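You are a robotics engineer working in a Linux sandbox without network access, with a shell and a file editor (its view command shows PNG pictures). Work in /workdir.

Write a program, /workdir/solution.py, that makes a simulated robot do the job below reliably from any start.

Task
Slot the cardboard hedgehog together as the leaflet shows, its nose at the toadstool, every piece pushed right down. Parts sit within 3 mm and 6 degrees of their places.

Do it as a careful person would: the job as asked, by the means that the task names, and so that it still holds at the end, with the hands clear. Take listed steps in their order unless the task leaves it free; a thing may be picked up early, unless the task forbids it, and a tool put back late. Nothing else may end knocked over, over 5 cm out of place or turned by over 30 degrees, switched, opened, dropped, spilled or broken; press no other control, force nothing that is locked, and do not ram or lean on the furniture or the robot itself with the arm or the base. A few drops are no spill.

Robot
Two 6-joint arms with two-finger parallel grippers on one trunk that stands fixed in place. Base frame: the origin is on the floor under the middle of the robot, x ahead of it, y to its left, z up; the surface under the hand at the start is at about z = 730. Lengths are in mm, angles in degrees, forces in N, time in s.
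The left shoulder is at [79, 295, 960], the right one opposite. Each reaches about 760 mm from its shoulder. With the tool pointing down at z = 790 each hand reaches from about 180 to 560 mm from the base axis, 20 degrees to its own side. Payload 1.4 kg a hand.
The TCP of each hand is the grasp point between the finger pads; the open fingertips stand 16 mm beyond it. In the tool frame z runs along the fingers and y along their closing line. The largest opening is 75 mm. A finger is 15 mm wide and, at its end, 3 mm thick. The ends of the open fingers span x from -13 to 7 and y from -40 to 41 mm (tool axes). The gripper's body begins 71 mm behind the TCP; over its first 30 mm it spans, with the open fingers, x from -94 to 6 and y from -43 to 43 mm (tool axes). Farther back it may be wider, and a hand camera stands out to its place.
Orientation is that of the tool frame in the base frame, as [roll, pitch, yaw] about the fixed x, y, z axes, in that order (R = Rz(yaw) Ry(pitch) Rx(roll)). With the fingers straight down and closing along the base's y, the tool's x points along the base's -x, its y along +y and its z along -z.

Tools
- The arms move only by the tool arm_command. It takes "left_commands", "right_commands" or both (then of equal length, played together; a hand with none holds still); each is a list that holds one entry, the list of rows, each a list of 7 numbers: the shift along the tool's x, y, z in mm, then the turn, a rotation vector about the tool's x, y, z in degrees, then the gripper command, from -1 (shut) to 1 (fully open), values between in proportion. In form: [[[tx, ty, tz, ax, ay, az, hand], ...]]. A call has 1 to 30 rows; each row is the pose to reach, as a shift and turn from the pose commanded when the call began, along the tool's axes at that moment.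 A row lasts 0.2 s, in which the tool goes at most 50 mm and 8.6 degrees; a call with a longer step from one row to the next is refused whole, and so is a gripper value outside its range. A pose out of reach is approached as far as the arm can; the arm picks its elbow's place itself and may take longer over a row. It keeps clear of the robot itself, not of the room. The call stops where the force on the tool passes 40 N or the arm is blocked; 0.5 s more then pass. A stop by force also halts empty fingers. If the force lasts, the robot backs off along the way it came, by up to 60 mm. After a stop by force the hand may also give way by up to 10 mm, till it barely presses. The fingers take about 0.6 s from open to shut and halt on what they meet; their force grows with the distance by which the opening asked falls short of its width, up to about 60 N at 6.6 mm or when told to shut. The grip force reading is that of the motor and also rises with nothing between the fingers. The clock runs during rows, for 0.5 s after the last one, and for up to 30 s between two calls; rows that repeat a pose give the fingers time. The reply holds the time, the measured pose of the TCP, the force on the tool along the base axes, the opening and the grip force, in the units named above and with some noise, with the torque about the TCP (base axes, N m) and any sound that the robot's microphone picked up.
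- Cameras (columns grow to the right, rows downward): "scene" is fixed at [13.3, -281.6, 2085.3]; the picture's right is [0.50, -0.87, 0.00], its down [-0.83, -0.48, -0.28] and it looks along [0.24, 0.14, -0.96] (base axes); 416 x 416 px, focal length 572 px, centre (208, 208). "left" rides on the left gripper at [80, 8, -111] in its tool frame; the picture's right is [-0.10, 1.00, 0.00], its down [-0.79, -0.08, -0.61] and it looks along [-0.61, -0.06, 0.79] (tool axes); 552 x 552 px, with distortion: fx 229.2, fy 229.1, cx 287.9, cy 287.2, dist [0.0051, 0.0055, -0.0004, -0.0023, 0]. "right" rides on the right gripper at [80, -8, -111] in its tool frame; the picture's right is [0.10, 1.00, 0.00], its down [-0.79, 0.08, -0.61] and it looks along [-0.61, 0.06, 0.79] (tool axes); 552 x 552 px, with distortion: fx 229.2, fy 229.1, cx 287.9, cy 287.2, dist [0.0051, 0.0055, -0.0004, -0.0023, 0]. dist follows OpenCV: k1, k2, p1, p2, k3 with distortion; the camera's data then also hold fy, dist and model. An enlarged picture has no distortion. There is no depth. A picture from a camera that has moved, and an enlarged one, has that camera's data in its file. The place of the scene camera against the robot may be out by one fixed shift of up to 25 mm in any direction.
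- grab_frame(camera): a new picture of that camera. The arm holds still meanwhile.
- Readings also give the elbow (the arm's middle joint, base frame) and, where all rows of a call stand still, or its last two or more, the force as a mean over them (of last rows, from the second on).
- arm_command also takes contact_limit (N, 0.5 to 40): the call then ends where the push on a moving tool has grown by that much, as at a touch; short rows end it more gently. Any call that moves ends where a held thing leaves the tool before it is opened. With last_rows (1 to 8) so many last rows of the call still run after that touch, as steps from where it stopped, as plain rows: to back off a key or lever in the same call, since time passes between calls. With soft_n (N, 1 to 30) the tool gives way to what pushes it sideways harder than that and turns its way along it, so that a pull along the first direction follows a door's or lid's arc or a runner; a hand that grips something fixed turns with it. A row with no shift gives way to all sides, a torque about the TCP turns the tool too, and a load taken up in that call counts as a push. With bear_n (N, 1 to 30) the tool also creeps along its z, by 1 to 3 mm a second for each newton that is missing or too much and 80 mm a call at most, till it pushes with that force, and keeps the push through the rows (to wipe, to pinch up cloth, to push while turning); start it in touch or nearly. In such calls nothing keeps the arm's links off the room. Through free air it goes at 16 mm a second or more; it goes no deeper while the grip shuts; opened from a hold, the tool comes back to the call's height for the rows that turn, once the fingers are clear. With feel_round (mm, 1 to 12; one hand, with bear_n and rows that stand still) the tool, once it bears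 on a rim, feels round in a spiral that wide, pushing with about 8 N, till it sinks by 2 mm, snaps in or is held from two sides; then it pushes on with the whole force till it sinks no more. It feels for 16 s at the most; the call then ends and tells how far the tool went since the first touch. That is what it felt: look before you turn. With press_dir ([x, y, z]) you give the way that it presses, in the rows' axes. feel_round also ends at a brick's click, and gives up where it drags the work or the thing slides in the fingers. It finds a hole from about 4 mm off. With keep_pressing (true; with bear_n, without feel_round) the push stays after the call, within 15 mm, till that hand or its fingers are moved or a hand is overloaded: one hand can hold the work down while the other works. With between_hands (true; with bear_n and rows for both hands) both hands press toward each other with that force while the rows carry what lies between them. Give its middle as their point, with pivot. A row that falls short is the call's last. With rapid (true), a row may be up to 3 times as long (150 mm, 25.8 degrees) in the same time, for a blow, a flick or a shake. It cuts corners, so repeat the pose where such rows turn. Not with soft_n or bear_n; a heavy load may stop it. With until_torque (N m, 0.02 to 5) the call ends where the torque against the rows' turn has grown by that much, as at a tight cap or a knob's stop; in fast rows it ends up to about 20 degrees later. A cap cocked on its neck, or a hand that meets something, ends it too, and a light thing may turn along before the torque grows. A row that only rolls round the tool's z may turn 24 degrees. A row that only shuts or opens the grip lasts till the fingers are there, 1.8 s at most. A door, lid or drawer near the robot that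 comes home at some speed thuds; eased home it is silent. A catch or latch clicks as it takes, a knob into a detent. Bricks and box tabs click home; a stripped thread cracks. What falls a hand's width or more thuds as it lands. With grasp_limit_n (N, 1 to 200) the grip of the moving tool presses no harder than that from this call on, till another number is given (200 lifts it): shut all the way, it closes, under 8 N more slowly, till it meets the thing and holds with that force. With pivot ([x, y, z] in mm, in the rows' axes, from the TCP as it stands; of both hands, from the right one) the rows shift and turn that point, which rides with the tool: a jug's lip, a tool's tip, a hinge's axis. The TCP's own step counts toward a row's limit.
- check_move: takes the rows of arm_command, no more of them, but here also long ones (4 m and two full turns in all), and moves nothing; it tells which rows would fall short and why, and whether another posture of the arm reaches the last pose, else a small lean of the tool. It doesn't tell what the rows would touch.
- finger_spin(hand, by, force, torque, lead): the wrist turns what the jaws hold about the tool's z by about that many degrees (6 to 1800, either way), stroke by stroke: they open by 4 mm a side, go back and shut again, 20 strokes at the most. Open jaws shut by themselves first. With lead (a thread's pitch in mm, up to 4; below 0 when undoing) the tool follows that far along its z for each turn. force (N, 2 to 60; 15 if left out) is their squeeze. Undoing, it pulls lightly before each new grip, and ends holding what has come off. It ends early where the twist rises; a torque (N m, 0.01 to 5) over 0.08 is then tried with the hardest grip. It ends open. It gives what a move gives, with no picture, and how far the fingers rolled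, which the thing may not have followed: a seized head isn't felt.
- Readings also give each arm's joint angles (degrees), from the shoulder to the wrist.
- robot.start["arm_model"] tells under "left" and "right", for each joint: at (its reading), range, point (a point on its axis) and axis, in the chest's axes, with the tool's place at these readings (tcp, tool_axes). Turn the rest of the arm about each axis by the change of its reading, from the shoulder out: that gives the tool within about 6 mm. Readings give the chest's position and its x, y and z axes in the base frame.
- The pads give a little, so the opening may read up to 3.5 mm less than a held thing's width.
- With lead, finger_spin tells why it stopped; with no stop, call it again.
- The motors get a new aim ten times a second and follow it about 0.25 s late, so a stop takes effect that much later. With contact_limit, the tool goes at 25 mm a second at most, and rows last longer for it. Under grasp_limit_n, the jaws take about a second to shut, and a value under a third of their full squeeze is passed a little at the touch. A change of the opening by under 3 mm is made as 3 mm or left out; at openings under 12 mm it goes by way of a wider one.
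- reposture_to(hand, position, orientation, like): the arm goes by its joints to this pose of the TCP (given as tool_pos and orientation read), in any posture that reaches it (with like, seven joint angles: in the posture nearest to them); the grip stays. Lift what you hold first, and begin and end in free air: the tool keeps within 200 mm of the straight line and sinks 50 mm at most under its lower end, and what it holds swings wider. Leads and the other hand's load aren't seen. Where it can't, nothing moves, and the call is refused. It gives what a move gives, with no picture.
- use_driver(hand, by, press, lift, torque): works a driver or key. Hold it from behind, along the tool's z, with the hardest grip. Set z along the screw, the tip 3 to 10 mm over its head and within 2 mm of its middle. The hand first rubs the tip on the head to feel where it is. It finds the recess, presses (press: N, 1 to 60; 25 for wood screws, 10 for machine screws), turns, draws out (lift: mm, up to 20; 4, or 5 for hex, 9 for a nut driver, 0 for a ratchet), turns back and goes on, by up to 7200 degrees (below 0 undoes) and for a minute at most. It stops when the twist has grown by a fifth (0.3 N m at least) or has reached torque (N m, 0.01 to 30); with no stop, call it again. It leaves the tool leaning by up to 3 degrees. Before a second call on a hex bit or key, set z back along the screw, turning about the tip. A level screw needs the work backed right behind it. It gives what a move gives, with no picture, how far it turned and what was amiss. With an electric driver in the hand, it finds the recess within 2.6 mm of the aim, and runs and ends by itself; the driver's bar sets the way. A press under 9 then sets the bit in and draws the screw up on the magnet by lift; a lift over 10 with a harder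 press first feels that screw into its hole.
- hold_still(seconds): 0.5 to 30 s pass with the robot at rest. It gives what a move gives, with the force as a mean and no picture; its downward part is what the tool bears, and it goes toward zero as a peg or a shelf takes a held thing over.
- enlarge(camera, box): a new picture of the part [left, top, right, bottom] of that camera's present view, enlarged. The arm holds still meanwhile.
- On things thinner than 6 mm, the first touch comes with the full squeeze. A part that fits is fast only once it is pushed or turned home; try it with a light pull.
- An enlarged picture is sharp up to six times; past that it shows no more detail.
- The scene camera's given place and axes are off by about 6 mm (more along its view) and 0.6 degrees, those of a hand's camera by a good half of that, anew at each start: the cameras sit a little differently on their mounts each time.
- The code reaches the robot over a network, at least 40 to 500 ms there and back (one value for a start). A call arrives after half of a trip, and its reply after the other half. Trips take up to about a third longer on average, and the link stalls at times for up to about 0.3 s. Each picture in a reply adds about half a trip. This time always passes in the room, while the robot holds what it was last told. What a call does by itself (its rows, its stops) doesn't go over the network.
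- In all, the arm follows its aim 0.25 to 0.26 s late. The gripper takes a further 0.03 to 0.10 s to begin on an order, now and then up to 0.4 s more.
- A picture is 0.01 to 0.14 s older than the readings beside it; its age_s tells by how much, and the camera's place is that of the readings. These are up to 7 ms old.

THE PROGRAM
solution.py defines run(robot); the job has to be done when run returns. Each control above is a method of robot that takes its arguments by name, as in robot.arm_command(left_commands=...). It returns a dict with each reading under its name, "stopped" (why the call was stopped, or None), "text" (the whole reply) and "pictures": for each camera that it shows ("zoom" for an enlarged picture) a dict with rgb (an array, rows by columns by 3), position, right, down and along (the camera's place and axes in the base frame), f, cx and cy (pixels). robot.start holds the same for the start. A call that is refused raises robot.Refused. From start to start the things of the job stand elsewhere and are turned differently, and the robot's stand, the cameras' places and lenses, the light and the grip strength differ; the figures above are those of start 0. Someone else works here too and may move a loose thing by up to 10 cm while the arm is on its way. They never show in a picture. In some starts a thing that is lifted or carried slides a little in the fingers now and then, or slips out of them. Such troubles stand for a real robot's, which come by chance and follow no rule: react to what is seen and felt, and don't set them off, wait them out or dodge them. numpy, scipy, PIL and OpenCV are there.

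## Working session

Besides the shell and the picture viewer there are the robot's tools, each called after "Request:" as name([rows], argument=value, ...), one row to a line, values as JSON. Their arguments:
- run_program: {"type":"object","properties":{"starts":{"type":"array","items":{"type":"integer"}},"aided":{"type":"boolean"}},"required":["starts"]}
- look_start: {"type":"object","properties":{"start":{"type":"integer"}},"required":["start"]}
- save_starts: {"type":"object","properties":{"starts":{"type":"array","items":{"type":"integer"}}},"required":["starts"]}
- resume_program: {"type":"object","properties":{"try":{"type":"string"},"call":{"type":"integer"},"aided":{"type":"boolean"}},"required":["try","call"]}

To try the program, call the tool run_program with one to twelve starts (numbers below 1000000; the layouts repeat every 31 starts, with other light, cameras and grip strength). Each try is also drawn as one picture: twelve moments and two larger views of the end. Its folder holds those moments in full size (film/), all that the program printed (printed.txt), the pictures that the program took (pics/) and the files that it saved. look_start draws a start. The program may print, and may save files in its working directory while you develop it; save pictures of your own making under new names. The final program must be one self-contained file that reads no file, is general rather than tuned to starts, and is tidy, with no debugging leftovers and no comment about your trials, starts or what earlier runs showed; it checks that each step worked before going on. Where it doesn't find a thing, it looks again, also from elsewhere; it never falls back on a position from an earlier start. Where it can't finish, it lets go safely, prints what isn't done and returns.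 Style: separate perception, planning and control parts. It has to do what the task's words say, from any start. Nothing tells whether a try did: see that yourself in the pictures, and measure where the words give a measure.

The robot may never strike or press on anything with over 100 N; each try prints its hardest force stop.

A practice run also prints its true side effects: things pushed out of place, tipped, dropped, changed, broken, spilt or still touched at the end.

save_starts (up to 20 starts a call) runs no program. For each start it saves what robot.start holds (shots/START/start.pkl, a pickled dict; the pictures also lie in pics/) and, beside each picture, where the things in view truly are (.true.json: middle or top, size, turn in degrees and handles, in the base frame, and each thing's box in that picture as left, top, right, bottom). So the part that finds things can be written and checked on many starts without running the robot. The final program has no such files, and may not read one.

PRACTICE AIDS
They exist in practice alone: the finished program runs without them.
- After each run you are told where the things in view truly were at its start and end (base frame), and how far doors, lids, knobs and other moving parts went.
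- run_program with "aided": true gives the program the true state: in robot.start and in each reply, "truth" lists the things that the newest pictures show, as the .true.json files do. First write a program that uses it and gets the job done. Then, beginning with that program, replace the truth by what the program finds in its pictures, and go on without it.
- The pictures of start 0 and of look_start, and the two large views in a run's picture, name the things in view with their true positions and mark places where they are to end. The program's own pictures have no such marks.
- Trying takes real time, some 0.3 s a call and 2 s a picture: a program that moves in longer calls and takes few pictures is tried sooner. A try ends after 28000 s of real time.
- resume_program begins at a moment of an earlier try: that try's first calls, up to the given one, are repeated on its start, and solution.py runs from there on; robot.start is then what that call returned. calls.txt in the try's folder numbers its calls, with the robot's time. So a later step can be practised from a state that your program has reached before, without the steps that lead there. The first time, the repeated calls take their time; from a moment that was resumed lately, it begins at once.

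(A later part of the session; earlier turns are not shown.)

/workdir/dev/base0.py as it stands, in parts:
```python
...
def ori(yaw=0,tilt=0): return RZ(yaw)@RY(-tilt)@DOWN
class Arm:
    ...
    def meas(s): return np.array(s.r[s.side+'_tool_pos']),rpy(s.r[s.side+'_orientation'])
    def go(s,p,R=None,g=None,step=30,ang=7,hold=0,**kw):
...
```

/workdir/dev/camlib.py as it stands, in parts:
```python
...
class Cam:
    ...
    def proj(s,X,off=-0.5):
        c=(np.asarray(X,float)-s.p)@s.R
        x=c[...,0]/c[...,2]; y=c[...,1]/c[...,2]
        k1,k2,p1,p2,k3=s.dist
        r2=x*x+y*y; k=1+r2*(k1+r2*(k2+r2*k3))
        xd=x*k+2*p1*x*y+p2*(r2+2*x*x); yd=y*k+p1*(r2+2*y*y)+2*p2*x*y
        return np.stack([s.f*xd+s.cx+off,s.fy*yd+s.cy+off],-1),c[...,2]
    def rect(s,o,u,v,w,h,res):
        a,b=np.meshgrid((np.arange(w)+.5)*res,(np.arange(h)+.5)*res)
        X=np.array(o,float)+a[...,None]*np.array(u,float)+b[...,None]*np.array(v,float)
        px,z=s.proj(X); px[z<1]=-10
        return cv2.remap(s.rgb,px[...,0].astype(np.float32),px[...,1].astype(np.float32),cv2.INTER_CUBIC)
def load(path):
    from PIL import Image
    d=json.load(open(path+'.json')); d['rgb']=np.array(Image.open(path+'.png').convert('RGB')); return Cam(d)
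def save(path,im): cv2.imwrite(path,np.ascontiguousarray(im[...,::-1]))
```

View /workdir/pics/m.png

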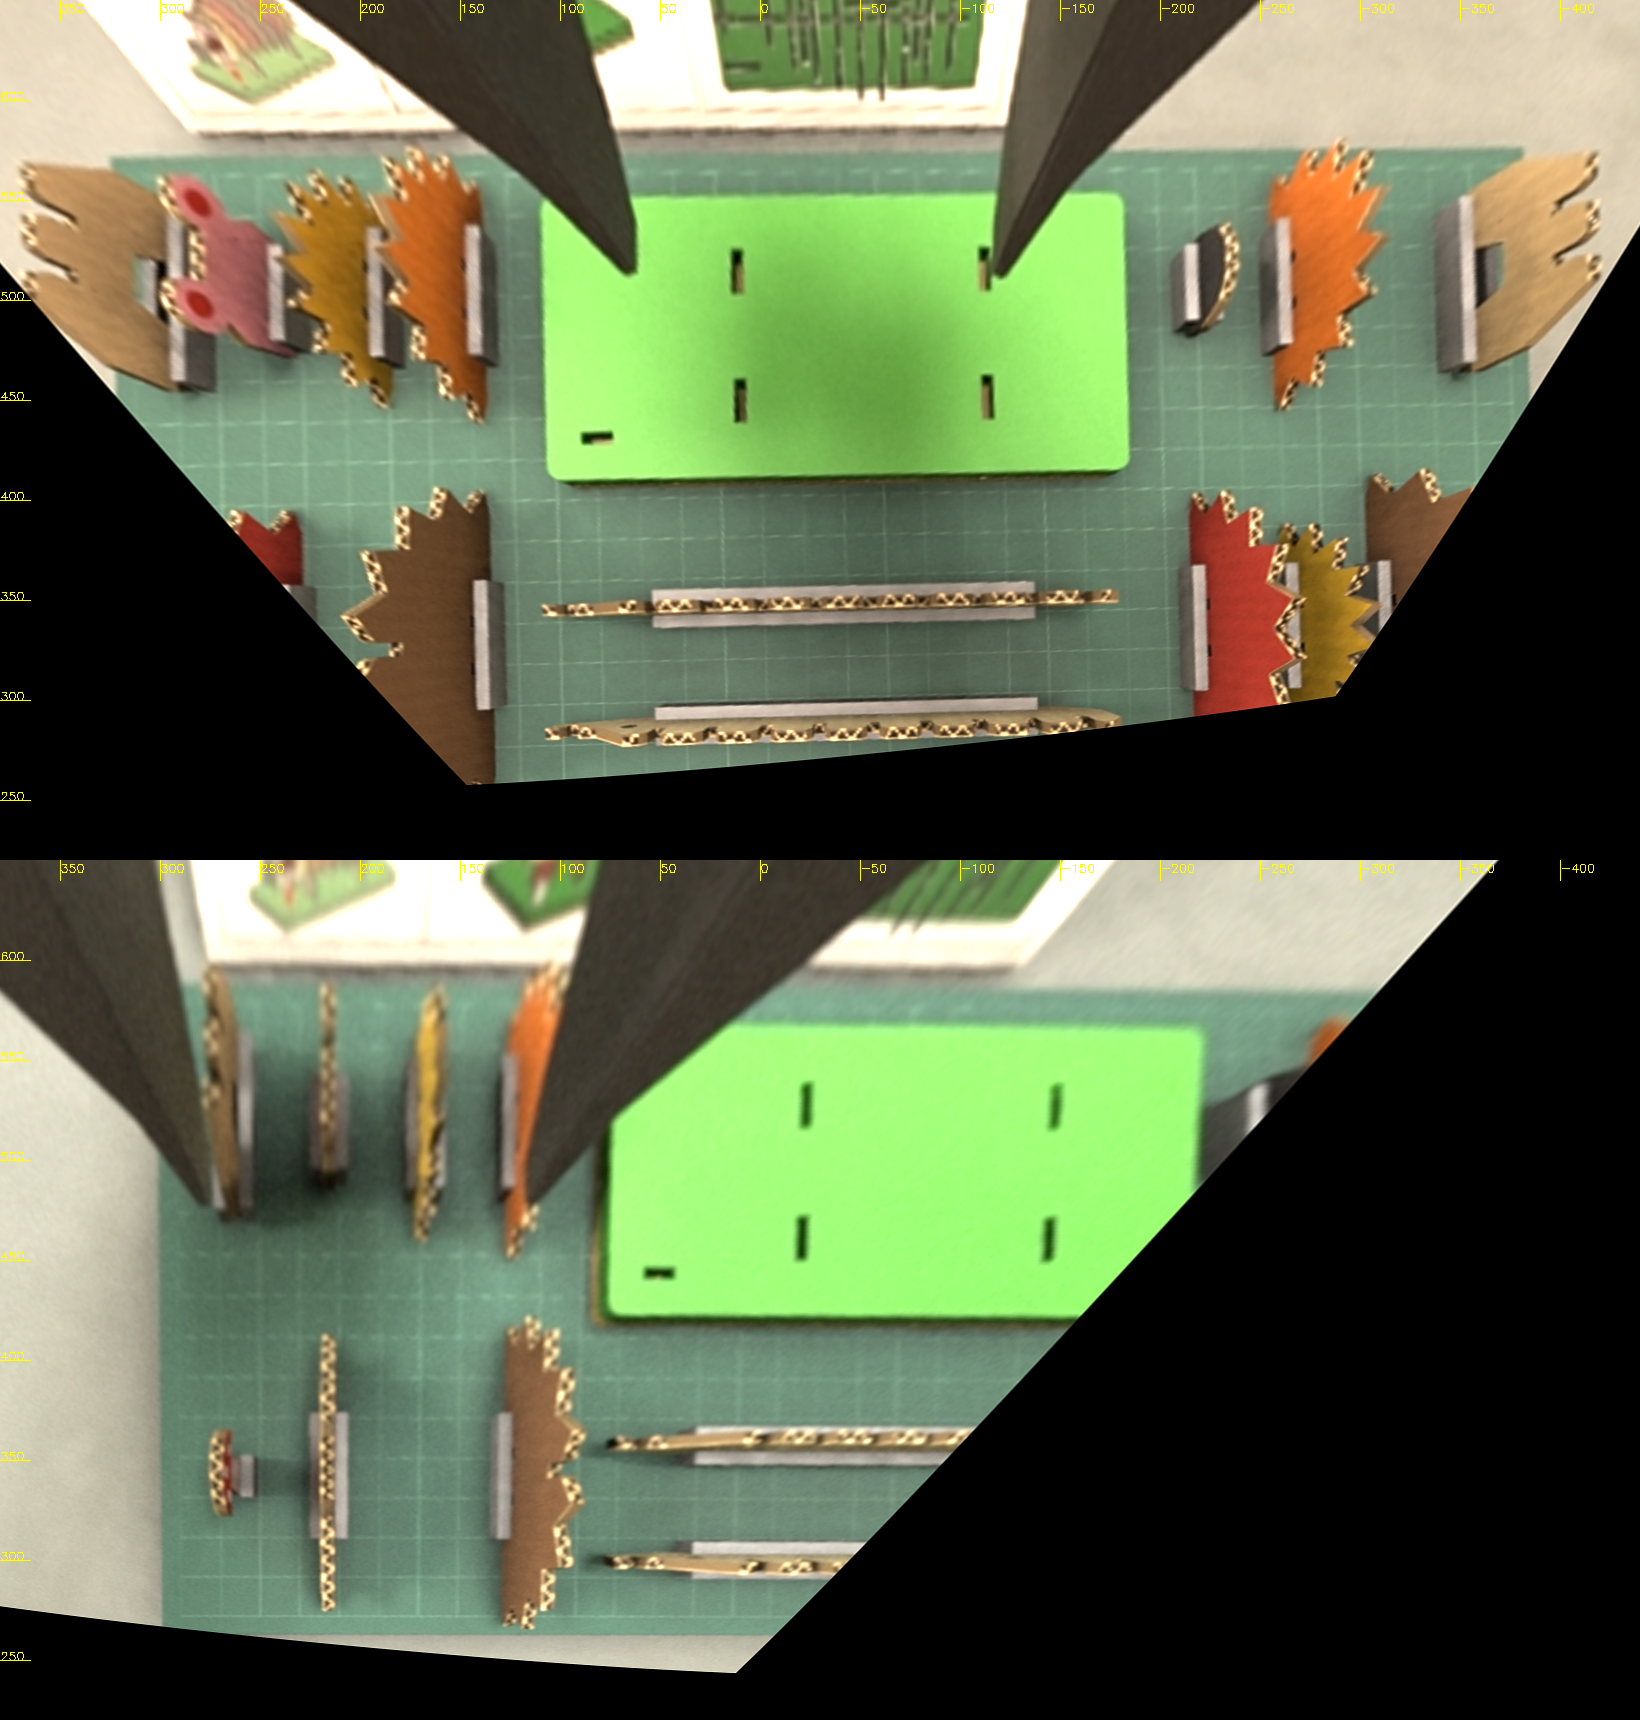

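```bash
cd /workdir; cat > dev/ba.py <<'E'
import sys; sys.path.insert(0,'/workdir/dev')
from camlib import *
from scipy.optimize import least_squares
from scipy.ndimage import gaussian_filter1d
import copy
def seg(a,b,step,margin=0.5):
    a=np.array(a,float);b=np.array(b,float);L=np.linalg.norm(b-a);n=max(1,int((L-2*margin)/step))
    t=(margin+(np.arange(n)+.5)/n*(L-2*margin))/L
    return a+t[:,None]*(b-a),np.tile((b-a)/L,(n,1))
def cat(l): return np.vstack([x[0] for x in l]),np.vstack([x[1] for x in l])
def grid(step=4):
    l=[]
    for y in range(-340,341,20):
        for x in range(-200,100,20): l.append(seg([x,y,0],[x+20,y,0],step,2))
    for x in range(-200,101,20):
        for y in range(-340,340,20): l.append(seg([x,y,0],[x,y+20,0],step,2))
    return cat(l)
def rectpts(cx,cy,hx,hy,z,n,m,inward=False):
    # counter-clockwise from above: bright side on the left
    c=[(cx-hx,cy-hy),(cx+hx,cy-hy),(cx+hx,cy+hy),(cx-hx,cy+hy)]
    if inward: c=c[::-1]
    X=[];T=[]
    for i in range(4):
        a=np.array([*c[i],z]);b=np.array([*c[(i+1)%4],z]);L=np.linalg.norm(b-a)
        k=n[0] if abs((b-a)[0])>1e-6 else n[1]
        t=(m+(np.arange(k)+.5)/k*(L-2*m))/L
        X.append(a+t[:,None]*(b-a));T.append(np.tile((b-a)/L,(k,1)))
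    return np.vstack(X),np.vstack(T)
P0=dict(cx=0,cy=0,hx=65,hy=135,h=15,sx=30,sxc=0,sy1=40,sy2=-74,shx=10,shy=2.7,tx=-45,ty=111,thx=2.7,thy=7.5)
def plate(P):
    l=[rectpts(P['cx'],P['cy'],P['hx'],P['hy'],P['h'],(30,60),12)]
    for sx in (-1,1):
        for y in (P['sy1'],P['sy2']): l.append(rectpts(P['sxc']+sx*P['sx'],y,P['shx'],P['shy'],P['h'],(8,2),1.5,True))
    l.append(rectpts(P['tx'],P['ty'],P['thx'],P['thy'],P['h'],(2,6),1.5,True))
    return cat(l)
def search(c,feat,X,T,reach,kind,sig=1.0,tang=2):
    px,z=c.proj(X); p2,_=c.proj(X+T*.1); t=p2-px; t/=np.linalg.norm(t,axis=1)[:,None]+1e-9
    n=np.stack([t[:,1],-t[:,0]],1)
    H,W=feat.shape
    cc=(X-c.p)@c.R
    ok=(z>20)&(px>reach+3).all(1)&(px<W-reach-4).all(1)&(np.hypot(cc[:,0],cc[:,1])<2*z)
    idx=np.nonzero(ok)[0]
    if len(idx)==0: return idx,np.zeros((0,2)),np.zeros((0,2)),np.zeros(0)
    s=np.arange(-reach-4,reach+4.01,.5)
    prof=0
    for k in range(-tang,tang+1):
        pts=(px[idx]+k*t[idx])[:,None]+s[None,:,None]*n[idx][:,None]
        prof=prof+cv2.remap(feat,pts[...,0].astype(np.float32),pts[...,1].astype(np.float32),cv2.INTER_LINEAR)
    prof/=2*tang+1
    if kind=='ridge': r=-gaussian_filter1d(prof,2*sig,axis=1,order=2,mode='nearest')*4*sig**2-np.abs(gaussian_filter1d(prof,2*sig,axis=1,order=1,mode='nearest'))*2*sig*.5
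    else: r=gaussian_filter1d(prof,2*sig,axis=1,order=1,mode='nearest')*2*sig
    r2=r if kind!='ridge' else -gaussian_filter1d(prof,2*sig,axis=1,order=2,mode='nearest')
    j=r[:,8:-8].argmax(1)+8; i=np.arange(len(j))
    a,b,d=r2[i,j-1],r2[i,j],r2[i,j+1]
    o=np.clip(.5*(a-d)/np.minimum(a-2*b+d,-1e-9),-1,1)
    off=s[j]+o*.5
    st=np.where((j>8)&(j<len(s)-9),r[i,j],0)
    return idx,px[idx]+off[:,None]*n[idx],n[idx],st
def moved(c,d):
    e=copy.copy(c); e.p=c.p+d[:3]; e.R=Rot.from_rotvec(d[3:6],degrees=True).as_matrix()@c.R; return e
def feats(c):
    f=c.rgb.astype(np.float32)
    c.G=f[...,1]/np.percentile(f[...,1],80); c.L=np.log(f.sum(2)+20)
    r,g,b=[cv2.GaussianBlur(f[...,k],(0,0),1.5) for k in range(3)]
    c.ismat=cv2.erode(((g>1.2*r)&(b>.97*r)&(g>30)).astype(np.uint8),np.ones((5,5)))>0
    c.isplate=((g>1.25*r)&(g>1.7*b)&(g>70))
def at(m,px): return m[np.clip(px[:,1].round().astype(int),0,m.shape[0]-1),np.clip(px[:,0].round().astype(int),0,m.shape[1]-1)]
GX,GT=grid()
def obs(c,P,reach,usegrid):
    X,T=plate(P); i,q,n,s=search(c,c.G,X,T,reach,'step')
    k=(s>0.04)&at(c.isplate,q+3*n)
    o=[('p',i[k],q[k],n[k])]
    if usegrid:
        i,q,n,s=search(c,c.L,GX,GT,min(reach,4*c.f/229),'ridge'); k=(s>0.012)&at(c.ismat,q)&(np.linalg.norm(GX[i]-c.p,axis=1)<330*c.f/229)
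        o.append(('g',i[k],q[k],n[k]))
    return o
def res(c,o,PX):
    return np.concatenate([((c.proj((PX if t=='p' else GX)[i])[0]-q)*n).sum(1)*(1 if t=='p' else .6) for t,i,q,n in o])
def fit(cs,P,sched):
    PX=plate(P)[0]
    for reach,g in sched:
        os_=[obs(c,P,int(reach*c.f/229),g) for c in cs]
        f=lambda d:np.concatenate([res(moved(c,d),o,PX) for c,o in zip(cs,os_)]+[d[:3]/10,d[3:]/3])
        r=least_squares(f,np.zeros(6),loss='cauchy',f_scale=max(.4,reach/6))
        cs=[moved(c,r.x) for c in cs]
    return cs,os_,r.fun
E
python3 - <<'E'
import sys; sys.path.insert(0,'dev')
from ba import *
log=pickle.load(open('runs/005_start5/log.pkl','rb'))
G=[]
for side,r,p in log:
    c=Cam(p); c.p-=[470,-50,750]; c.side=side; c.read=r; c.p0=c.p.copy(); c.R0=c.R.copy(); feats(c)
    if 'dist' in p: G.append([c])
    else: G[-1].append(c)
P=dict(P0)
for gi,g in enumerate(G):
    cs,o,r=fit(g,P,[(20,0),(12,0),(6,0),(4,1),(3,1),(2,1)])
    G[gi]=cs;c=cs[0]
    print(gi,c.side,(c.p-c.p0).round(1),Rot.from_matrix(c.R@c.R0.T).as_rotvec(degrees=True).round(2),[[len(x[1]) for x in oo] for oo in o],np.median(np.abs(r)).round(2))
pickle.dump(G,open('dev/G.pkl','wb'))
ims=[]
for gi in (0,1,7,10,11,15):
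    c=G[gi][0]; im=np.clip(c.rgb*1.5,0,255).astype(np.uint8)
    for X,col in ((plate(P)[0],(255,0,0)),(GX[::2],(255,255,0))):
        px,z=c.proj(X)
        for q in px[(z>50)&(np.abs(px)<2000).all(1)]: cv2.circle(im,tuple(q.round().astype(int)),0,col)
    ims.append(im[:380])
save('pics/m.png',np.vstack([np.hstack(ims[:3]),np.hstack(ims[3:])]))
E
```

```text
0 right [ -2.2 -31.4 -10.2] [ 3.56 -0.14 -0.2 ] [[240, 23], [246, 79]] 0.41
1 right [ -1.4 -27.   -9.1] [ 3.24  0.27 -0.6 ] [[236, 46], [236, 48], [117, 72], [156, 66]] 0.49
2 right [ -1.   -4.1 -14.8] [-1.59 -1.09 -1.86] [[172, 30], [88, 85]] 0.18
3 right [  1.7 -26.2  -4.1] [1.48 0.27 0.84] [[216, 5], [254, 44], [161, 70], [164, 17]] 0.48
4 right [ -2.  -21.1  -8. ] [ 1.7  -0.53  0.62] [[257, 20], [255, 27], [140, 58], [161, 23]] 0.53
5 right [ -0.7 -12.8 -35.1] [ 2.22 -2.17 -0.43] [[209, 106], [76, 197]] 0.43
6 right [ -5.5  12.2 -17.9] [-0.14 -2.11 -1.33] [[210, 58], [164, 147]] 0.25
7 right [-2.8 -7.6 -1.8] [-0.12  1.02 -1.43] [[242, 0], [175, 26]] 0.15
8 right [-1.4  4.3 -0.6] [-0.61  1.15 -1.36] [[221, 134], [233, 219]] 0.26
9 right [-3.9  2.5 -3. ] [-0.34  0.91 -1.53] [[202, 91], [170, 239]] 0.29
10 right [-1.2 -6.8 -3.4] [-0.09  1.66 -1.68] [[238, 0], [244, 81]] 0.37
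11 left [1.4 2.1 2.7] [-0.47  2.92  0.04] [[183, 239], [57, 361]] 0.19
12 left [-1.8  0.4 -1.7] [-0.46  2.07 -0.24] [[211, 143], [224, 128]] 0.25
13 left [-1.6  4.  -3.4] [ 0.15  2.3  -0.25] [[237, 105], [191, 166]] 0.28
14 left [-1.  -1.4 -2.1] [-0.14  2.01 -0.22] [[216, 165], [253, 162]] 0.28
15 left [-2.7  1.3 -5.8] [-0.02  2.25  0.07] [[224, 127], [256, 138]] 0.26
16 left [ 0.7  3.5 -7.6] [ 0.36  3.15 -0.05] [[227, 57], [234, 100]] 0.2
```

View /workdir/pics/m.png

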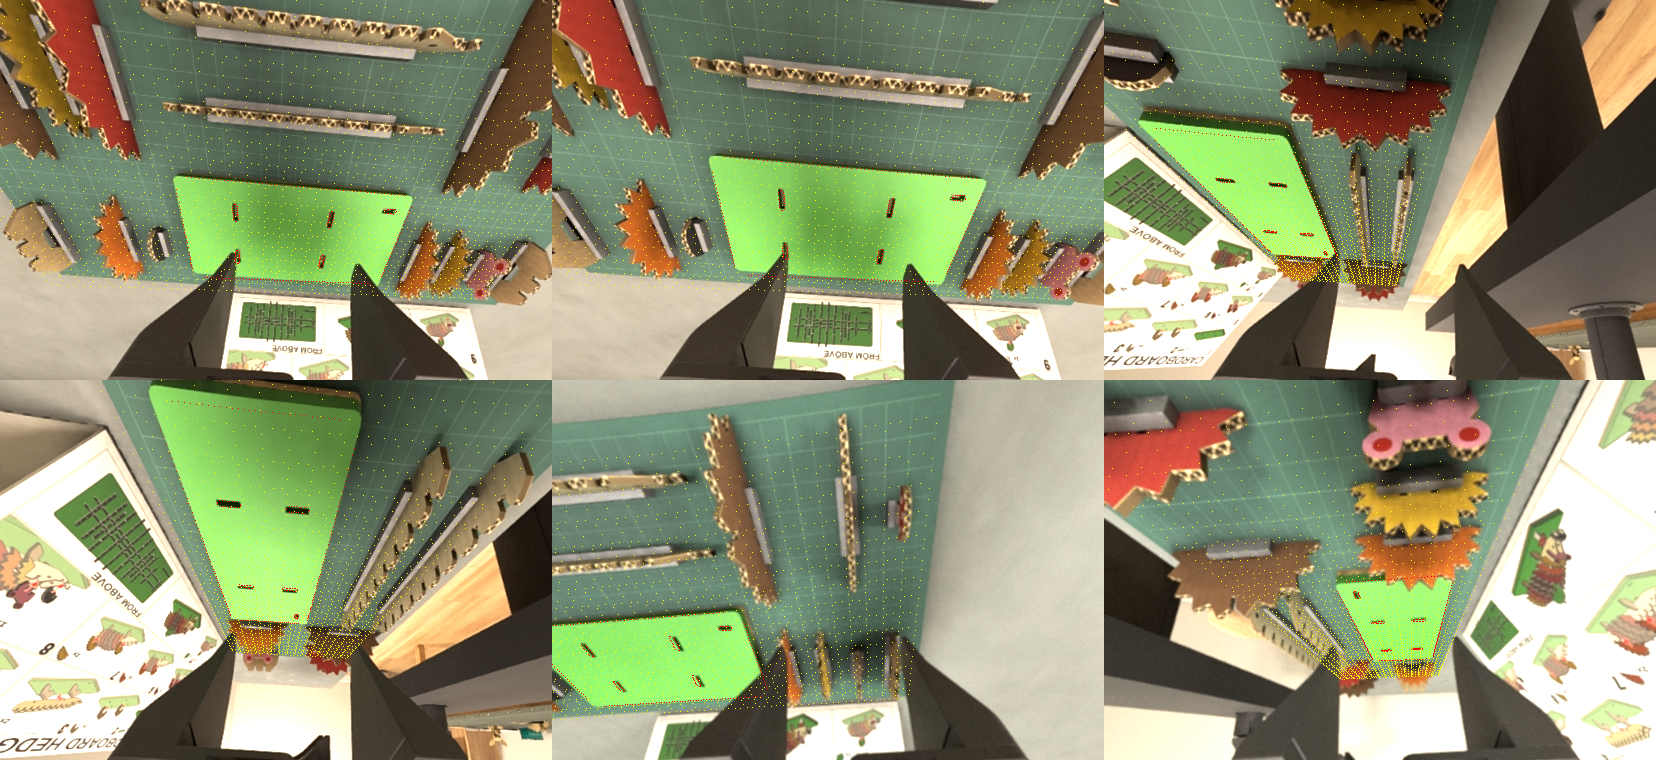

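```bash
cd /workdir; cat > dev/ba1.py <<'E'
import sys; sys.path.insert(0,'dev')
from ba import *
from scipy.sparse import lil_matrix
log=pickle.load(open('runs/005_start5/log.pkl','rb'))
G=[]
for side,r,p in log:
    c=Cam(p); c.p-=[470,-50,750]; c.side=side; c.read=r; c.p0=c.p.copy(); c.R0=c.R.copy(); feats(c)
    if 'dist' in p: G.append([c])
    else: G[-1].append(c)
P=dict(P0); P.update(sy2=-75,h=17)
def ba(G,P,keys,reach,g,sp):
    O=[[obs(c,P,max(2,int(reach*c.f/229)),g) for c in cs] for cs in G]
    nk=len(keys)
    def blocks(x):
        Q=dict(P); 
        for k,v in zip(keys,x): Q[k]=P[k]+v
        PX=plate(Q)[0]; out=[]
        for j,cs in enumerate(G):
            d=x[nk+6*j:nk+6*j+6]
            out.append(np.concatenate([res(moved(c,d),o,PX) for c,o in zip(cs,O[j])]+[np.tile((cs[0].p+d[:3]-cs[0].p0)/sp,20)]))
        return out,Q
    x0=np.zeros(nk+6*len(G)); b,_=blocks(x0)
    S=lil_matrix((sum(map(len,b)),len(x0)));r0=0
    for j,v in enumerate(b): S[r0:r0+len(v),:nk]=1; S[r0:r0+len(v),nk+6*j:nk+6*j+6]=1; r0+=len(v)
    x=x0
    from scipy.optimize._numdiff import approx_derivative
    f=lambda x:np.concatenate(blocks(x)[0])
    for it in range(6):
        r=f(x); J=approx_derivative(f,x,method='2-point',abs_step=1e-4,sparsity=S).toarray()
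        w=1/(1+(r/max(.4,reach/5))**2)
        x=x-np.linalg.solve(J.T@(J*w[:,None])+1e-3*np.eye(len(x)),J.T@(w*r))
    b,Q=blocks(x)
    G=[[moved(c,x[nk+6*j:nk+6*j+6]) for c in cs] for j,cs in enumerate(G)]
    print(reach,g,np.median(np.abs(np.concatenate(b))).round(3),{k:round(float(v),2) for k,v in Q.items()})
    return G,Q,O,b
if __name__=='__main__':
    keys=[k for k in P if k not in('cx','cy')]
    G,P,O,b=ba(G,P,[],20,0,6)
    for reach in (14,10,6,6,4): G,P,O,b=ba(G,P,keys,reach,0,10)
    for reach in (5,4,3,2): G,P,O,b=ba(G,P,list(P),reach,1,100)
    for gi,cs in enumerate(G):
        c=cs[0]
        print(gi,c.side,(c.p-c.p0).round(1),Rot.from_matrix(c.R@c.R0.T).as_rotvec(degrees=True).round(2),[[len(x[1]) for x in oo] for oo in O[gi]],np.median(np.abs(b[gi])).round(2))
    pickle.dump((G,P),open('dev/G.pkl','wb'))
E
time python3 dev/ba1.py
```

```text
20 0 0.61 {'cx': 0.0, 'cy': 0.0, 'hx': 65.0, 'hy': 135.0, 'h': 17.0, 'sx': 30.0, 'sxc': 0.0, 'sy1': 40.0, 'sy2': -75.0, 'shx': 10.0, 'shy': 2.7, 'tx': -45.0, 'ty': 111.0, 'thx': 2.7, 'thy': 7.5}
14 0 0.127 {'cx': 0.0, 'cy': 0.0, 'hx': 64.73, 'hy': 134.41, 'h': 19.88, 'sx': 29.83, 'sxc': 0.11, 'sy1': 45.88, 'sy2': -68.85, 'shx': 10.13, 'shy': 2.79, 'tx': -45.72, 'ty': 111.51, 'thx': 2.68, 'thy': 7.07}
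10 0 0.111 {'cx': 0.0, 'cy': 0.0, 'hx': 64.77, 'hy': 134.52, 'h': 19.89, 'sx': 29.86, 'sxc': 0.1, 'sy1': 45.87, 'sy2': -68.83, 'shx': 10.2, 'shy': 2.8, 'tx': -45.72, 'ty': 111.55, 'thx': 2.69, 'thy': 7.16}
6 0 0.107 {'cx': 0.0, 'cy': 0.0, 'hx': 64.79, 'hy': 134.54, 'h': 19.91, 'sx': 29.87, 'sxc': 0.09, 'sy1': 45.87, 'sy2': -68.82, 'shx': 10.2, 'shy': 2.8, 'tx': -45.74, 'ty': 111.55, 'thx': 2.7, 'thy': 7.16}
6 0 0.106 {'cx': 0.0, 'cy': 0.0, 'hx': 64.8, 'hy': 134.54, 'h': 19.92, 'sx': 29.87, 'sxc': 0.09, 'sy1': 45.87, 'sy2': -68.82, 'shx': 10.2, 'shy': 2.8, 'tx': -45.74, 'ty': 111.54, 'thx': 2.7, 'thy': 7.16}
4 0 0.103 {'cx': 0.0, 'cy': 0.0, 'hx': 64.8, 'hy': 134.56, 'h': 19.92, 'sx': 29.87, 'sxc': 0.1, 'sy1': 45.87, 'sy2': -68.83, 'shx': 10.2, 'shy': 2.79, 'tx': -45.74, 'ty': 111.55, 'thx': 2.7, 'thy': 7.16}
5 1 0.113 {'cx': 4.4, 'cy': 0.29, 'hx': 65.08, 'hy': 134.97, 'h': 17.93, 'sx': 30.0, 'sxc': 4.48, 'sy1': 46.29, 'sy2': -68.74, 'shx': 10.25, 'shy': 2.8, 'tx': -41.57, 'ty': 112.14, 'thx': 2.71, 'thy': 7.19}
4 1 0.094 {'cx': 10.15, 'cy': 0.28, 'hx': 65.07, 'hy': 134.98, 'h': 17.82, 'sx': 29.99, 'sxc': 10.23, 'sy1': 46.28, 'sy2': -68.76, 'shx': 10.24, 'shy': 2.8, 'tx': -35.79, 'ty': 112.16, 'thx': 2.71, 'thy': 7.19}
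3 1 0.082 {'cx': 10.18, 'cy': 0.29, 'hx': 65.04, 'hy': 134.99, 'h': 17.77, 'sx': 29.98, 'sxc': 10.26, 'sy1': 46.29, 'sy2': -68.76, 'shx': 10.24, 'shy': 2.79, 'tx': -35.76, 'ty': 112.18, 'thx': 2.71, 'thy': 7.19}
2 1 0.077 {'cx': 10.17, 'cy': 0.29, 'hx': 65.04, 'hy': 135.01, 'h': 17.77, 'sx': 29.97, 'sxc': 10.26, 'sy1': 46.3, 'sy2': -68.76, 'shx': 10.24, 'shy': 2.79, 'tx': -35.76, 'ty': 112.2, 'thx': 2.71, 'thy': 7.19}
0 right [ 6.9 -0.3 -3.1] [-1.21 -0.15 -1.37] [[257, 305], [258, 433]] 0.05
1 right [ 7.  -0.1 -3.3] [-1.28 -0.06 -1.35] [[256, 419], [254, 322], [137, 431], [161, 372]] 0.12
2 right [ 8.2 -1.4 -3.1] [-1.32 -0.17 -1.56] [[174, 221], [90, 412]] 0.08
3 right [ 9.2 -2.6 -1.5] [-0.32 -0.09 -1.63] [[228, 188], [265, 131], [169, 215], [163, 147]] 0.08
4 right [ 6.9 -1.8 -1.8] [-0.25 -0.17 -1.38] [[276, 175], [269, 94], [146, 206], [171, 142]] 0.1
5 right [ 7.5 -0.7 -1.5] [-0.95 -0.03 -1.45] [[234, 352], [86, 726]] 0.06
6 right [6.7 2.2 0.5] [-0.42  0.2  -1.32] [[228, 203], [178, 333]] 0.07
7 right [5.  0.7 0.6] [-0.56  0.44 -1.66] [[271, 162], [178, 310]] 0.06
8 right [6.1 2.6 0.3] [-0.4   0.41 -1.35] [[274, 296], [276, 500]] 0.06
9 right [4.9 1.3 0.4] [-0.57  0.58 -1.58] [[274, 221], [276, 520]] 0.09
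10 right [5.  0.3 0.6] [-0.65  0.56 -1.65] [[276, 172], [242, 426]] 0.09
11 left [8.7 0.9 2.4] [-0.24  2.14  0.13] [[233, 616], [56, 733]] 0.08
12 left [ 5.4  0.1 -2.8] [-0.55  1.48  0.09] [[215, 312], [224, 431]] 0.09
13 left [ 6.   3.9 -2.7] [0.29 1.74 0.09] [[244, 230], [190, 566]] 0.08
14 left [ 5.6  0.  -2.9] [-0.54  1.64  0.05] [[231, 379], [255, 500]] 0.09
15 left [ 5.8  3.1 -3.2] [-0.09  1.84  0.12] [[253, 301], [262, 449]] 0.07
16 left [ 6.6  4.4 -3.6] [ 0.47  1.9  -0.  ] [[275, 206], [276, 425]] 0.07
real	0m10.364s
user	0m15.331s
sys	0m0.589s
```

```bash
cd /workdir; cat > dev/v1.py <<'E'
import sys; sys.path.insert(0,'dev')
from ba import *
G,P=pickle.load(open('dev/G.pkl','rb'))
for cs in G:
    for c in cs: c.p=c.p-[P['cx'],P['cy'],P['h']-18]
def ticks(im,u0,v0,res,du=10,sg=1):
    im=np.ascontiguousarray(im)
    H,W=im.shape[:2]
    for u in range(-400,400,du):
        x=int(round((u-u0)*sg/res-.5))
        if 0<=x<W:
            im[::4,x]=(0,255,255); cv2.putText(im,str(u),(x+2,10),0,0.33,(255,255,255))
    for v in range(-400,400,du):
        y=int(round((v0-v)/res-.5))
        if 0<=y<H:
            im[y,::4]=(0,255,255); cv2.putText(im,str(v),(0,y-2),0,0.33,(255,255,255))
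    return im
def br(im,k=1.6): return np.clip(im*k,0,255).astype(np.uint8)
if __name__=='__main__':
    r=0.175;out=[]
    out.append(ticks(br(G[1][0].rect([-100,140,46],[0,-1,0],[-1,0,0],1600,240,r)),140,-100,r,sg=-1))
    out.append(ticks(br(G[3][1].rect([-122.4,140,52],[0,-1,0],[0,0,-1],1600,310,r),2.2),140,52,r,sg=-1))
    out.append(ticks(br(G[3][3].rect([-122.4,140,52],[0,-1,0],[0,0,-1],1600,310,r),2.2),140,52,r,sg=-1))
    out.append(ticks(br(G[11][1].rect([-40,380,70],[0,-1,0],[-1,0,0],1600,600,r),1.6),380,-40,r,sg=-1))
    save('pics/m.png',np.vstack(out))
E
python3 dev/v1.py
```

```text
(no output)
```

View /workdir/pics/m.png

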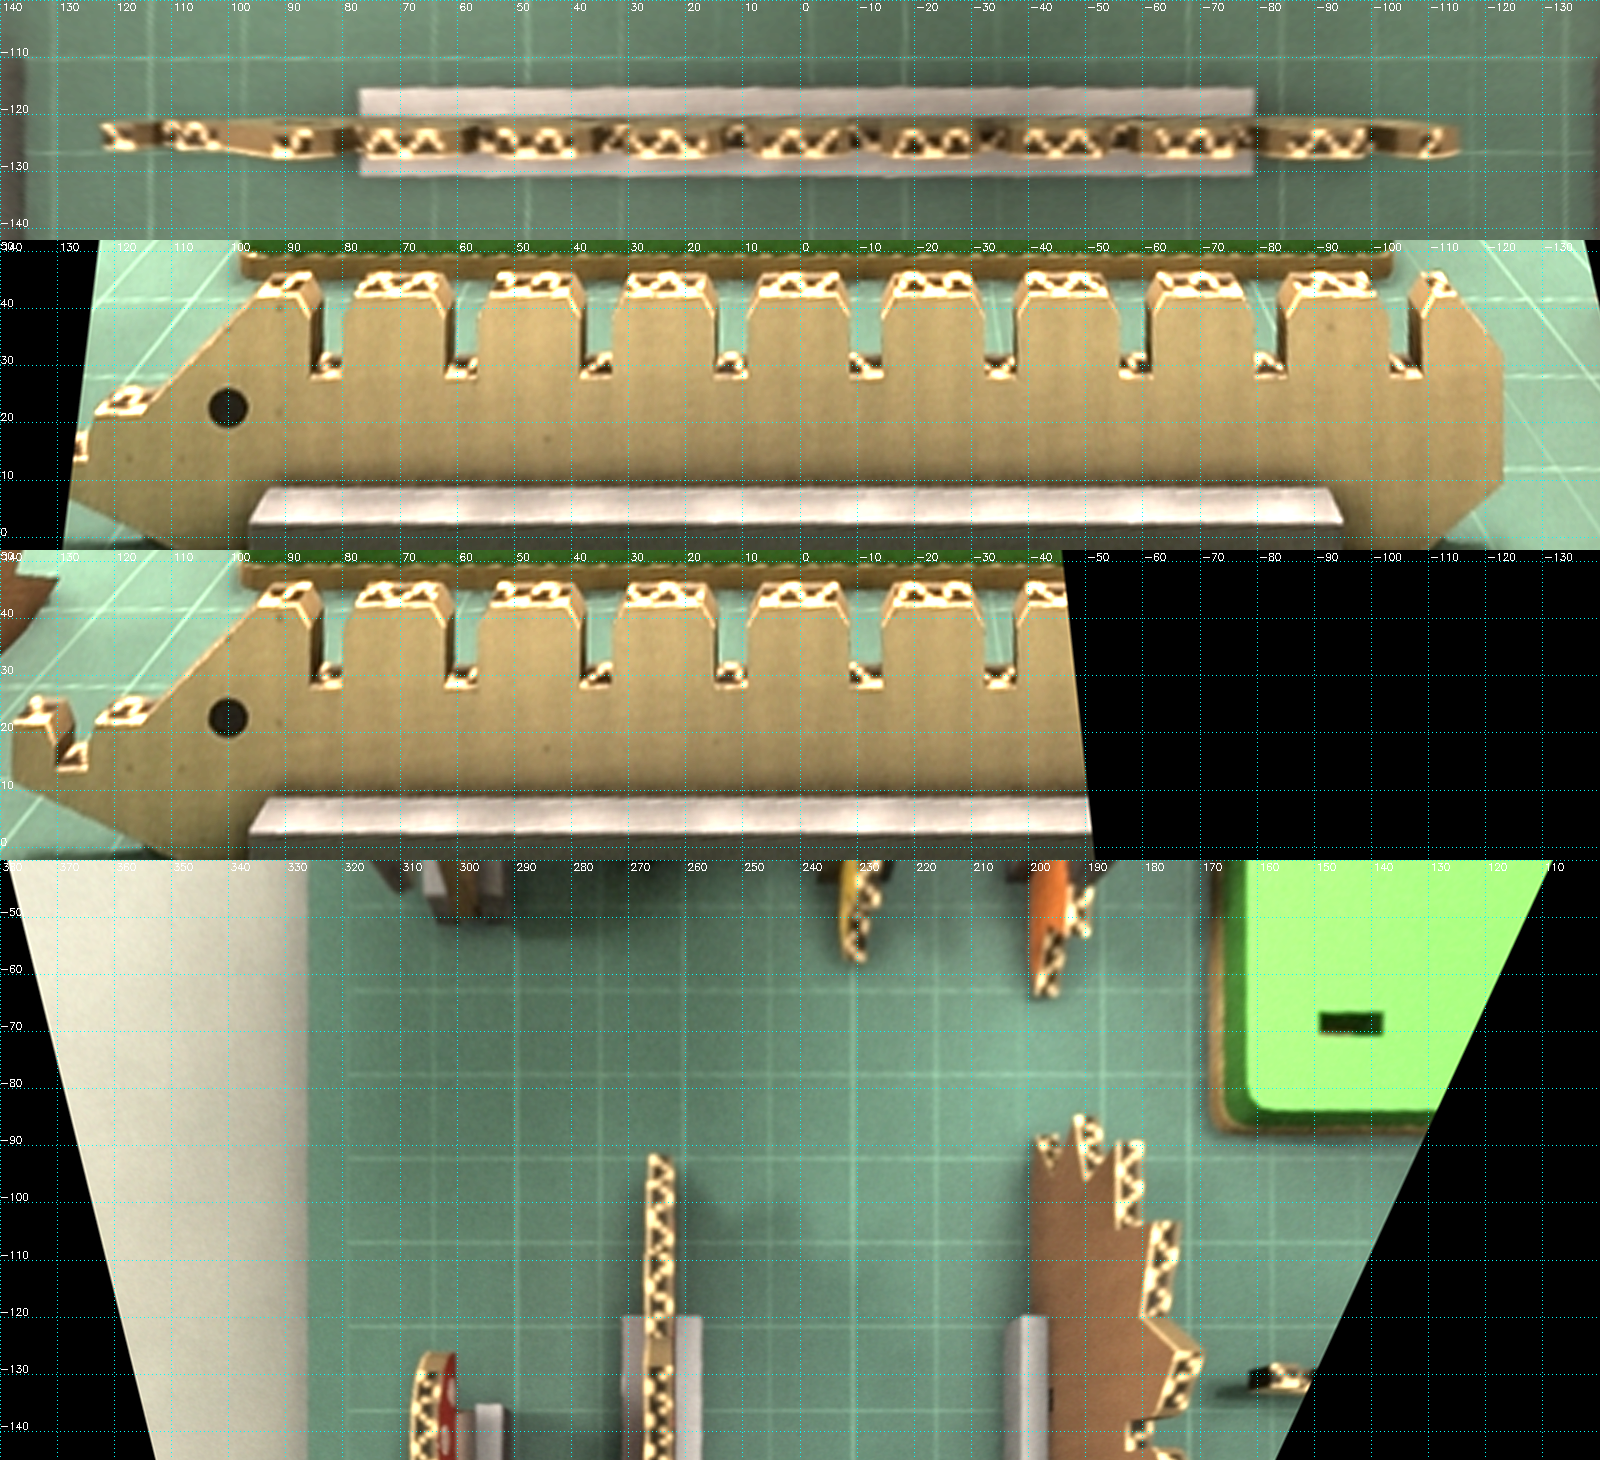

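```bash
cd /workdir; cat > dev/kin.py <<'E'
import numpy as np
from scipy.spatial.transform import Rotation as Rot
def rpy(o): return Rot.from_euler('xyz',o,degrees=True).as_matrix()
def rv(R): return Rot.from_matrix(R).as_rotvec(degrees=True)
def ex(w): return Rot.from_rotvec(w,degrees=True).as_matrix()
J=[0,1,3,4,5,6]
class Kin:
    def __init__(s,start,side):
        m=start['arm_model'][side]; s.c=np.array(start['chest position']); 
        s.at=np.array(m['at'])[J]; s.pt=np.array(m['point'])[J]+[0,0,960]; s.ax=np.array(m['axis'])[J]; s.ax/=np.linalg.norm(s.ax,axis=1)[:,None]
        s.tcp=np.array(m['tcp'])+[0,0,960]; u,_,v=np.linalg.svd(np.array(m['tool_axes']).T); s.R=u@v; s.rng=np.array(m['range'])[J]
    def fk(s,q,jac=False):
        R=np.eye(3);t=np.zeros(3);A=[];P=[]
        for i in range(6):
            A.append(R@s.ax[i]);P.append(R@s.pt[i]+t)
            Ri=ex(s.ax[i]*(q[i]-s.at[i])); t=t+R@(s.pt[i]-Ri@s.pt[i]); R=R@Ri
        p=R@s.tcp+t
        if jac:
            A=np.array(A);return p,R@s.R,np.vstack([np.cross(A,p-np.array(P)).T*np.pi/180,A.T])
        return p,R@s.R
    def ik(s,p,R,q):
        q=np.array(q,float)
        for it in range(40):
            p0,R0,Jm=s.fk(q,True); e=np.r_[p-p0,rv(R@R0.T)]
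            if np.abs(e).max()<.01: break
            W=np.array([1,1,1,3,3,3.]); Jw=Jm*W[:,None]
            d=np.linalg.solve(Jw.T@Jw+.02*np.eye(6),Jw.T@(e*W)); d*=min(1,20/np.abs(d).max())
            q=np.clip(q+d,s.rng[:,0],s.rng[:,1])
        return q,np.abs(e).max()
E
python3 - <<'E'
import sys; sys.path.insert(0,'dev')
from ba import *
from kin import *
np.set_printoptions(suppress=True,linewidth=150)
G,P=pickle.load(open('dev/G.pkl','rb'))
st=pickle.load(open('shots/5/start.pkl','rb'))
for side in ('right','left'):
    K=Kin(st,side); D=[]
    for cs in G:
        c=cs[0]
        if c.side!=side: continue
        q=np.array(c.read[side+'_joint angles'])[J]; p,R=K.fk(q)
        pr=np.array(c.read[side+'_tool_pos']);Rr=rpy(c.read[side+'_orientation'])
        p0=c.p0+[470,-50,750]
        print((p-pr).round(1),rv(R@Rr.T).round(2),(Rr.T@(p0-pr)).round(1),rv(Rr.T@c.R0).round(2))
        D.append((q,pr,Rr,p0,c.R0,c.p-[P['cx'],P['cy'],P['h']-18]+[475,-50,750],c.R))
    def f(x,pri=True):
        o=[]
        for q,pr,Rr,p0,R0,pt,Rt in D:
            pa,Ra=K.fk(q);pb,Rb=K.fk(q+x[:6]); dR=Rb@Ra.T
            pc=pb+dR@(p0-pa+Rr@x[6:9]); Rc=dR@Rr@ex(x[9:12])@Rr.T@R0
            o+=[pc-pt,rv(Rc@Rt.T)*4]
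        return np.concatenate(o+([x[:6]/3,x[6:9]/4,x[9:]/.5] if pri else []))
    r=least_squares(f,np.zeros(12)); print(r.x.round(2)); print((f(r.x,False).reshape(-1,6)/[1,1,1,4,4,4]).round(2))
E
```

```text
[-0.  -0.1  0.3] [ 0.08  0.05 -0.  ] [  80.6   -7.5 -110.8] [-30.77 -27.69  81.17]
[ 0.  -0.1  0.1] [ 0.03  0.02 -0.  ] [  81.    -7.6 -110.4] [-30.41 -27.65  81.16]
[ 0.2 -0.  -0.3] [ 0.    0.02 -0.  ] [  80.4   -7.8 -110.5] [-30.54 -27.68  81.2 ]
[-0.1 -0.2 -0.4] [ 0.    0.02 -0.03] [  81.4   -7.7 -110.7] [-30.62 -27.77  81.13]
[ 0.2 -0.3 -0.1] [-0.07 -0.04 -0.07] [  80.3   -7.9 -110.4] [-30.61 -27.78  81.16]
[ 0.1 -0.1 -0. ] [-0.  0. -0.] [  80.9   -7.4 -110.6] [-30.63 -27.74  81.14]
[ 0.1  0.1 -0. ] [-0.04  0.02  0.02] [  80.2   -7.3 -110.5] [-30.6  -27.83  81.15]
[-0.5  0.1 -0.1] [ 0.05  0.13 -0.  ] [  80.3   -7.6 -110.6] [-30.64 -27.87  81.12]
[-0.4  0.2 -0.1] [-0.02  0.1   0.02] [  80.3   -7.8 -111. ] [-30.48 -27.82  81.07]
[-0.3 -0.1  0. ] [-0.04  0.   -0.02] [  81.5   -7.3 -111.2] [-30.47 -27.95  81.23]
[-0.1 -0.3 -0.3] [-0.03  0.02 -0.03] [  79.9   -7.7 -110.4] [-30.62 -27.78  81.01]
[ 0.02  0.09  0.17 -0.04  0.55  1.21 -2.51 -3.44  0.74  0.64 -0.    0.15]
[[ 0.73 -0.65  0.57  0.    0.05  0.02]
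 [ 0.61 -0.85  0.76  0.07 -0.02 -0.  ]
 [-0.68  0.23  0.47  0.13 -0.03  0.21]
 [-1.36  1.13  0.55  0.11 -0.21 -0.04]
 [ 0.65  0.36  0.9   0.03 -0.03 -0.32]
 [-0.22 -0.39 -0.33 -0.25  0.17  0.09]
 [-1.37 -0.39 -0.5  -0.05  0.39 -0.06]
 [ 0.43  0.79 -0.55  0.   -0.    0.17]
 [-0.63 -0.92 -0.58 -0.1   0.15 -0.06]
 [ 0.55  0.3  -0.54  0.   -0.13  0.09]
 [ 0.64  1.2  -0.79  0.08 -0.22  0.09]]
[ 0.1 -0.3 -0.2] [-0.04  0.   -0.1 ] [  80.8    9.5 -110.7] [-28.51 -31.35  91.87]
[ 0.1  0.  -0.2] [-0.02  0.05 -0.1 ] [  81.5    7.6 -111.2] [-28.26 -31.44  91.82]
[-0.3  0.  -0.2] [ 0.01 -0.05 -0.04] [  81.9    7.1 -111.2] [-28.38 -31.32  91.87]
[ 0.   0.4 -0.1] [-0.02  0.03 -0.02] [  81.5    8.  -111.6] [-28.39 -31.37  91.88]
[ 0.  -0.4  0.1] [ 0.01 -0.01 -0.1 ] [  81.3    7.4 -111.2] [-28.27 -31.4   91.84]
[0.4 0.3 0.1] [-0.01 -0.04  0.03] [  81.6    7.4 -111.9] [-28.4  -31.32  91.85]
[-0.27  1.31 -0.59  0.99 -0.75 -0.21 -1.09  1.24 -3.95 -0.01  0.31 -0.07]
[[-1.33  1.46 -0.77 -0.05  0.01  0.  ]
 [ 0.25  1.41  1.78  0.16  0.17  0.06]
 [-0.02 -1.96  1.83 -0.11  0.02 -0.09]
 [-0.41  2.17 -1.17  0.13  0.    0.1 ]
 [-0.4  -0.62 -0.77 -0.03 -0.11 -0.05]
 [-0.93 -1.67 -0.48 -0.24 -0.14 -0.01]]
```

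```bash
cd /workdir; cat dev/base0.py > solution.py; cat >> solution.py <<'E'
def run(robot):
    np.set_printoptions(suppress=True,linewidth=170)
    L=Arm(robot,'left');R=Arm(robot,'right')
    def still(a,n=2,s=0.5):
        for i in range(n):
            a.r=robot.hold_still(seconds=s); pm,Rm=a.meas()
            print('   still t',a.r['t'],(pm-a.p).round(1),Rot.from_matrix(Rm@a.R.T).as_rotvec(degrees=True).round(1),a.r[a.side+'_mean force'],a.r[a.side+'_opening'])
    R.go([450,-80,900],ori(0,20)); still(R,5)
    for d in ([0,.5,0],[0,.5,0],[0,.5,0],[0,-.5,0],[0,-.5,0],[0,-1,0],[1,0,0],[-1,0,0],[0,0,-10],[0,0,-10],[0,0,10]):
        R.go(R.p+d); still(R,2)
    R.go(R.p+[0,0,-25],step=2); still(R,2)
    for w in (20,12,8,5,7,9,12,3,0,4,6):
        R.go(R.p,g=w/37.5-1); print('asked',w,R.r['right_opening'],R.r['right_grasp_force'],R.r['t'])
E
```

```text
(no output)
```

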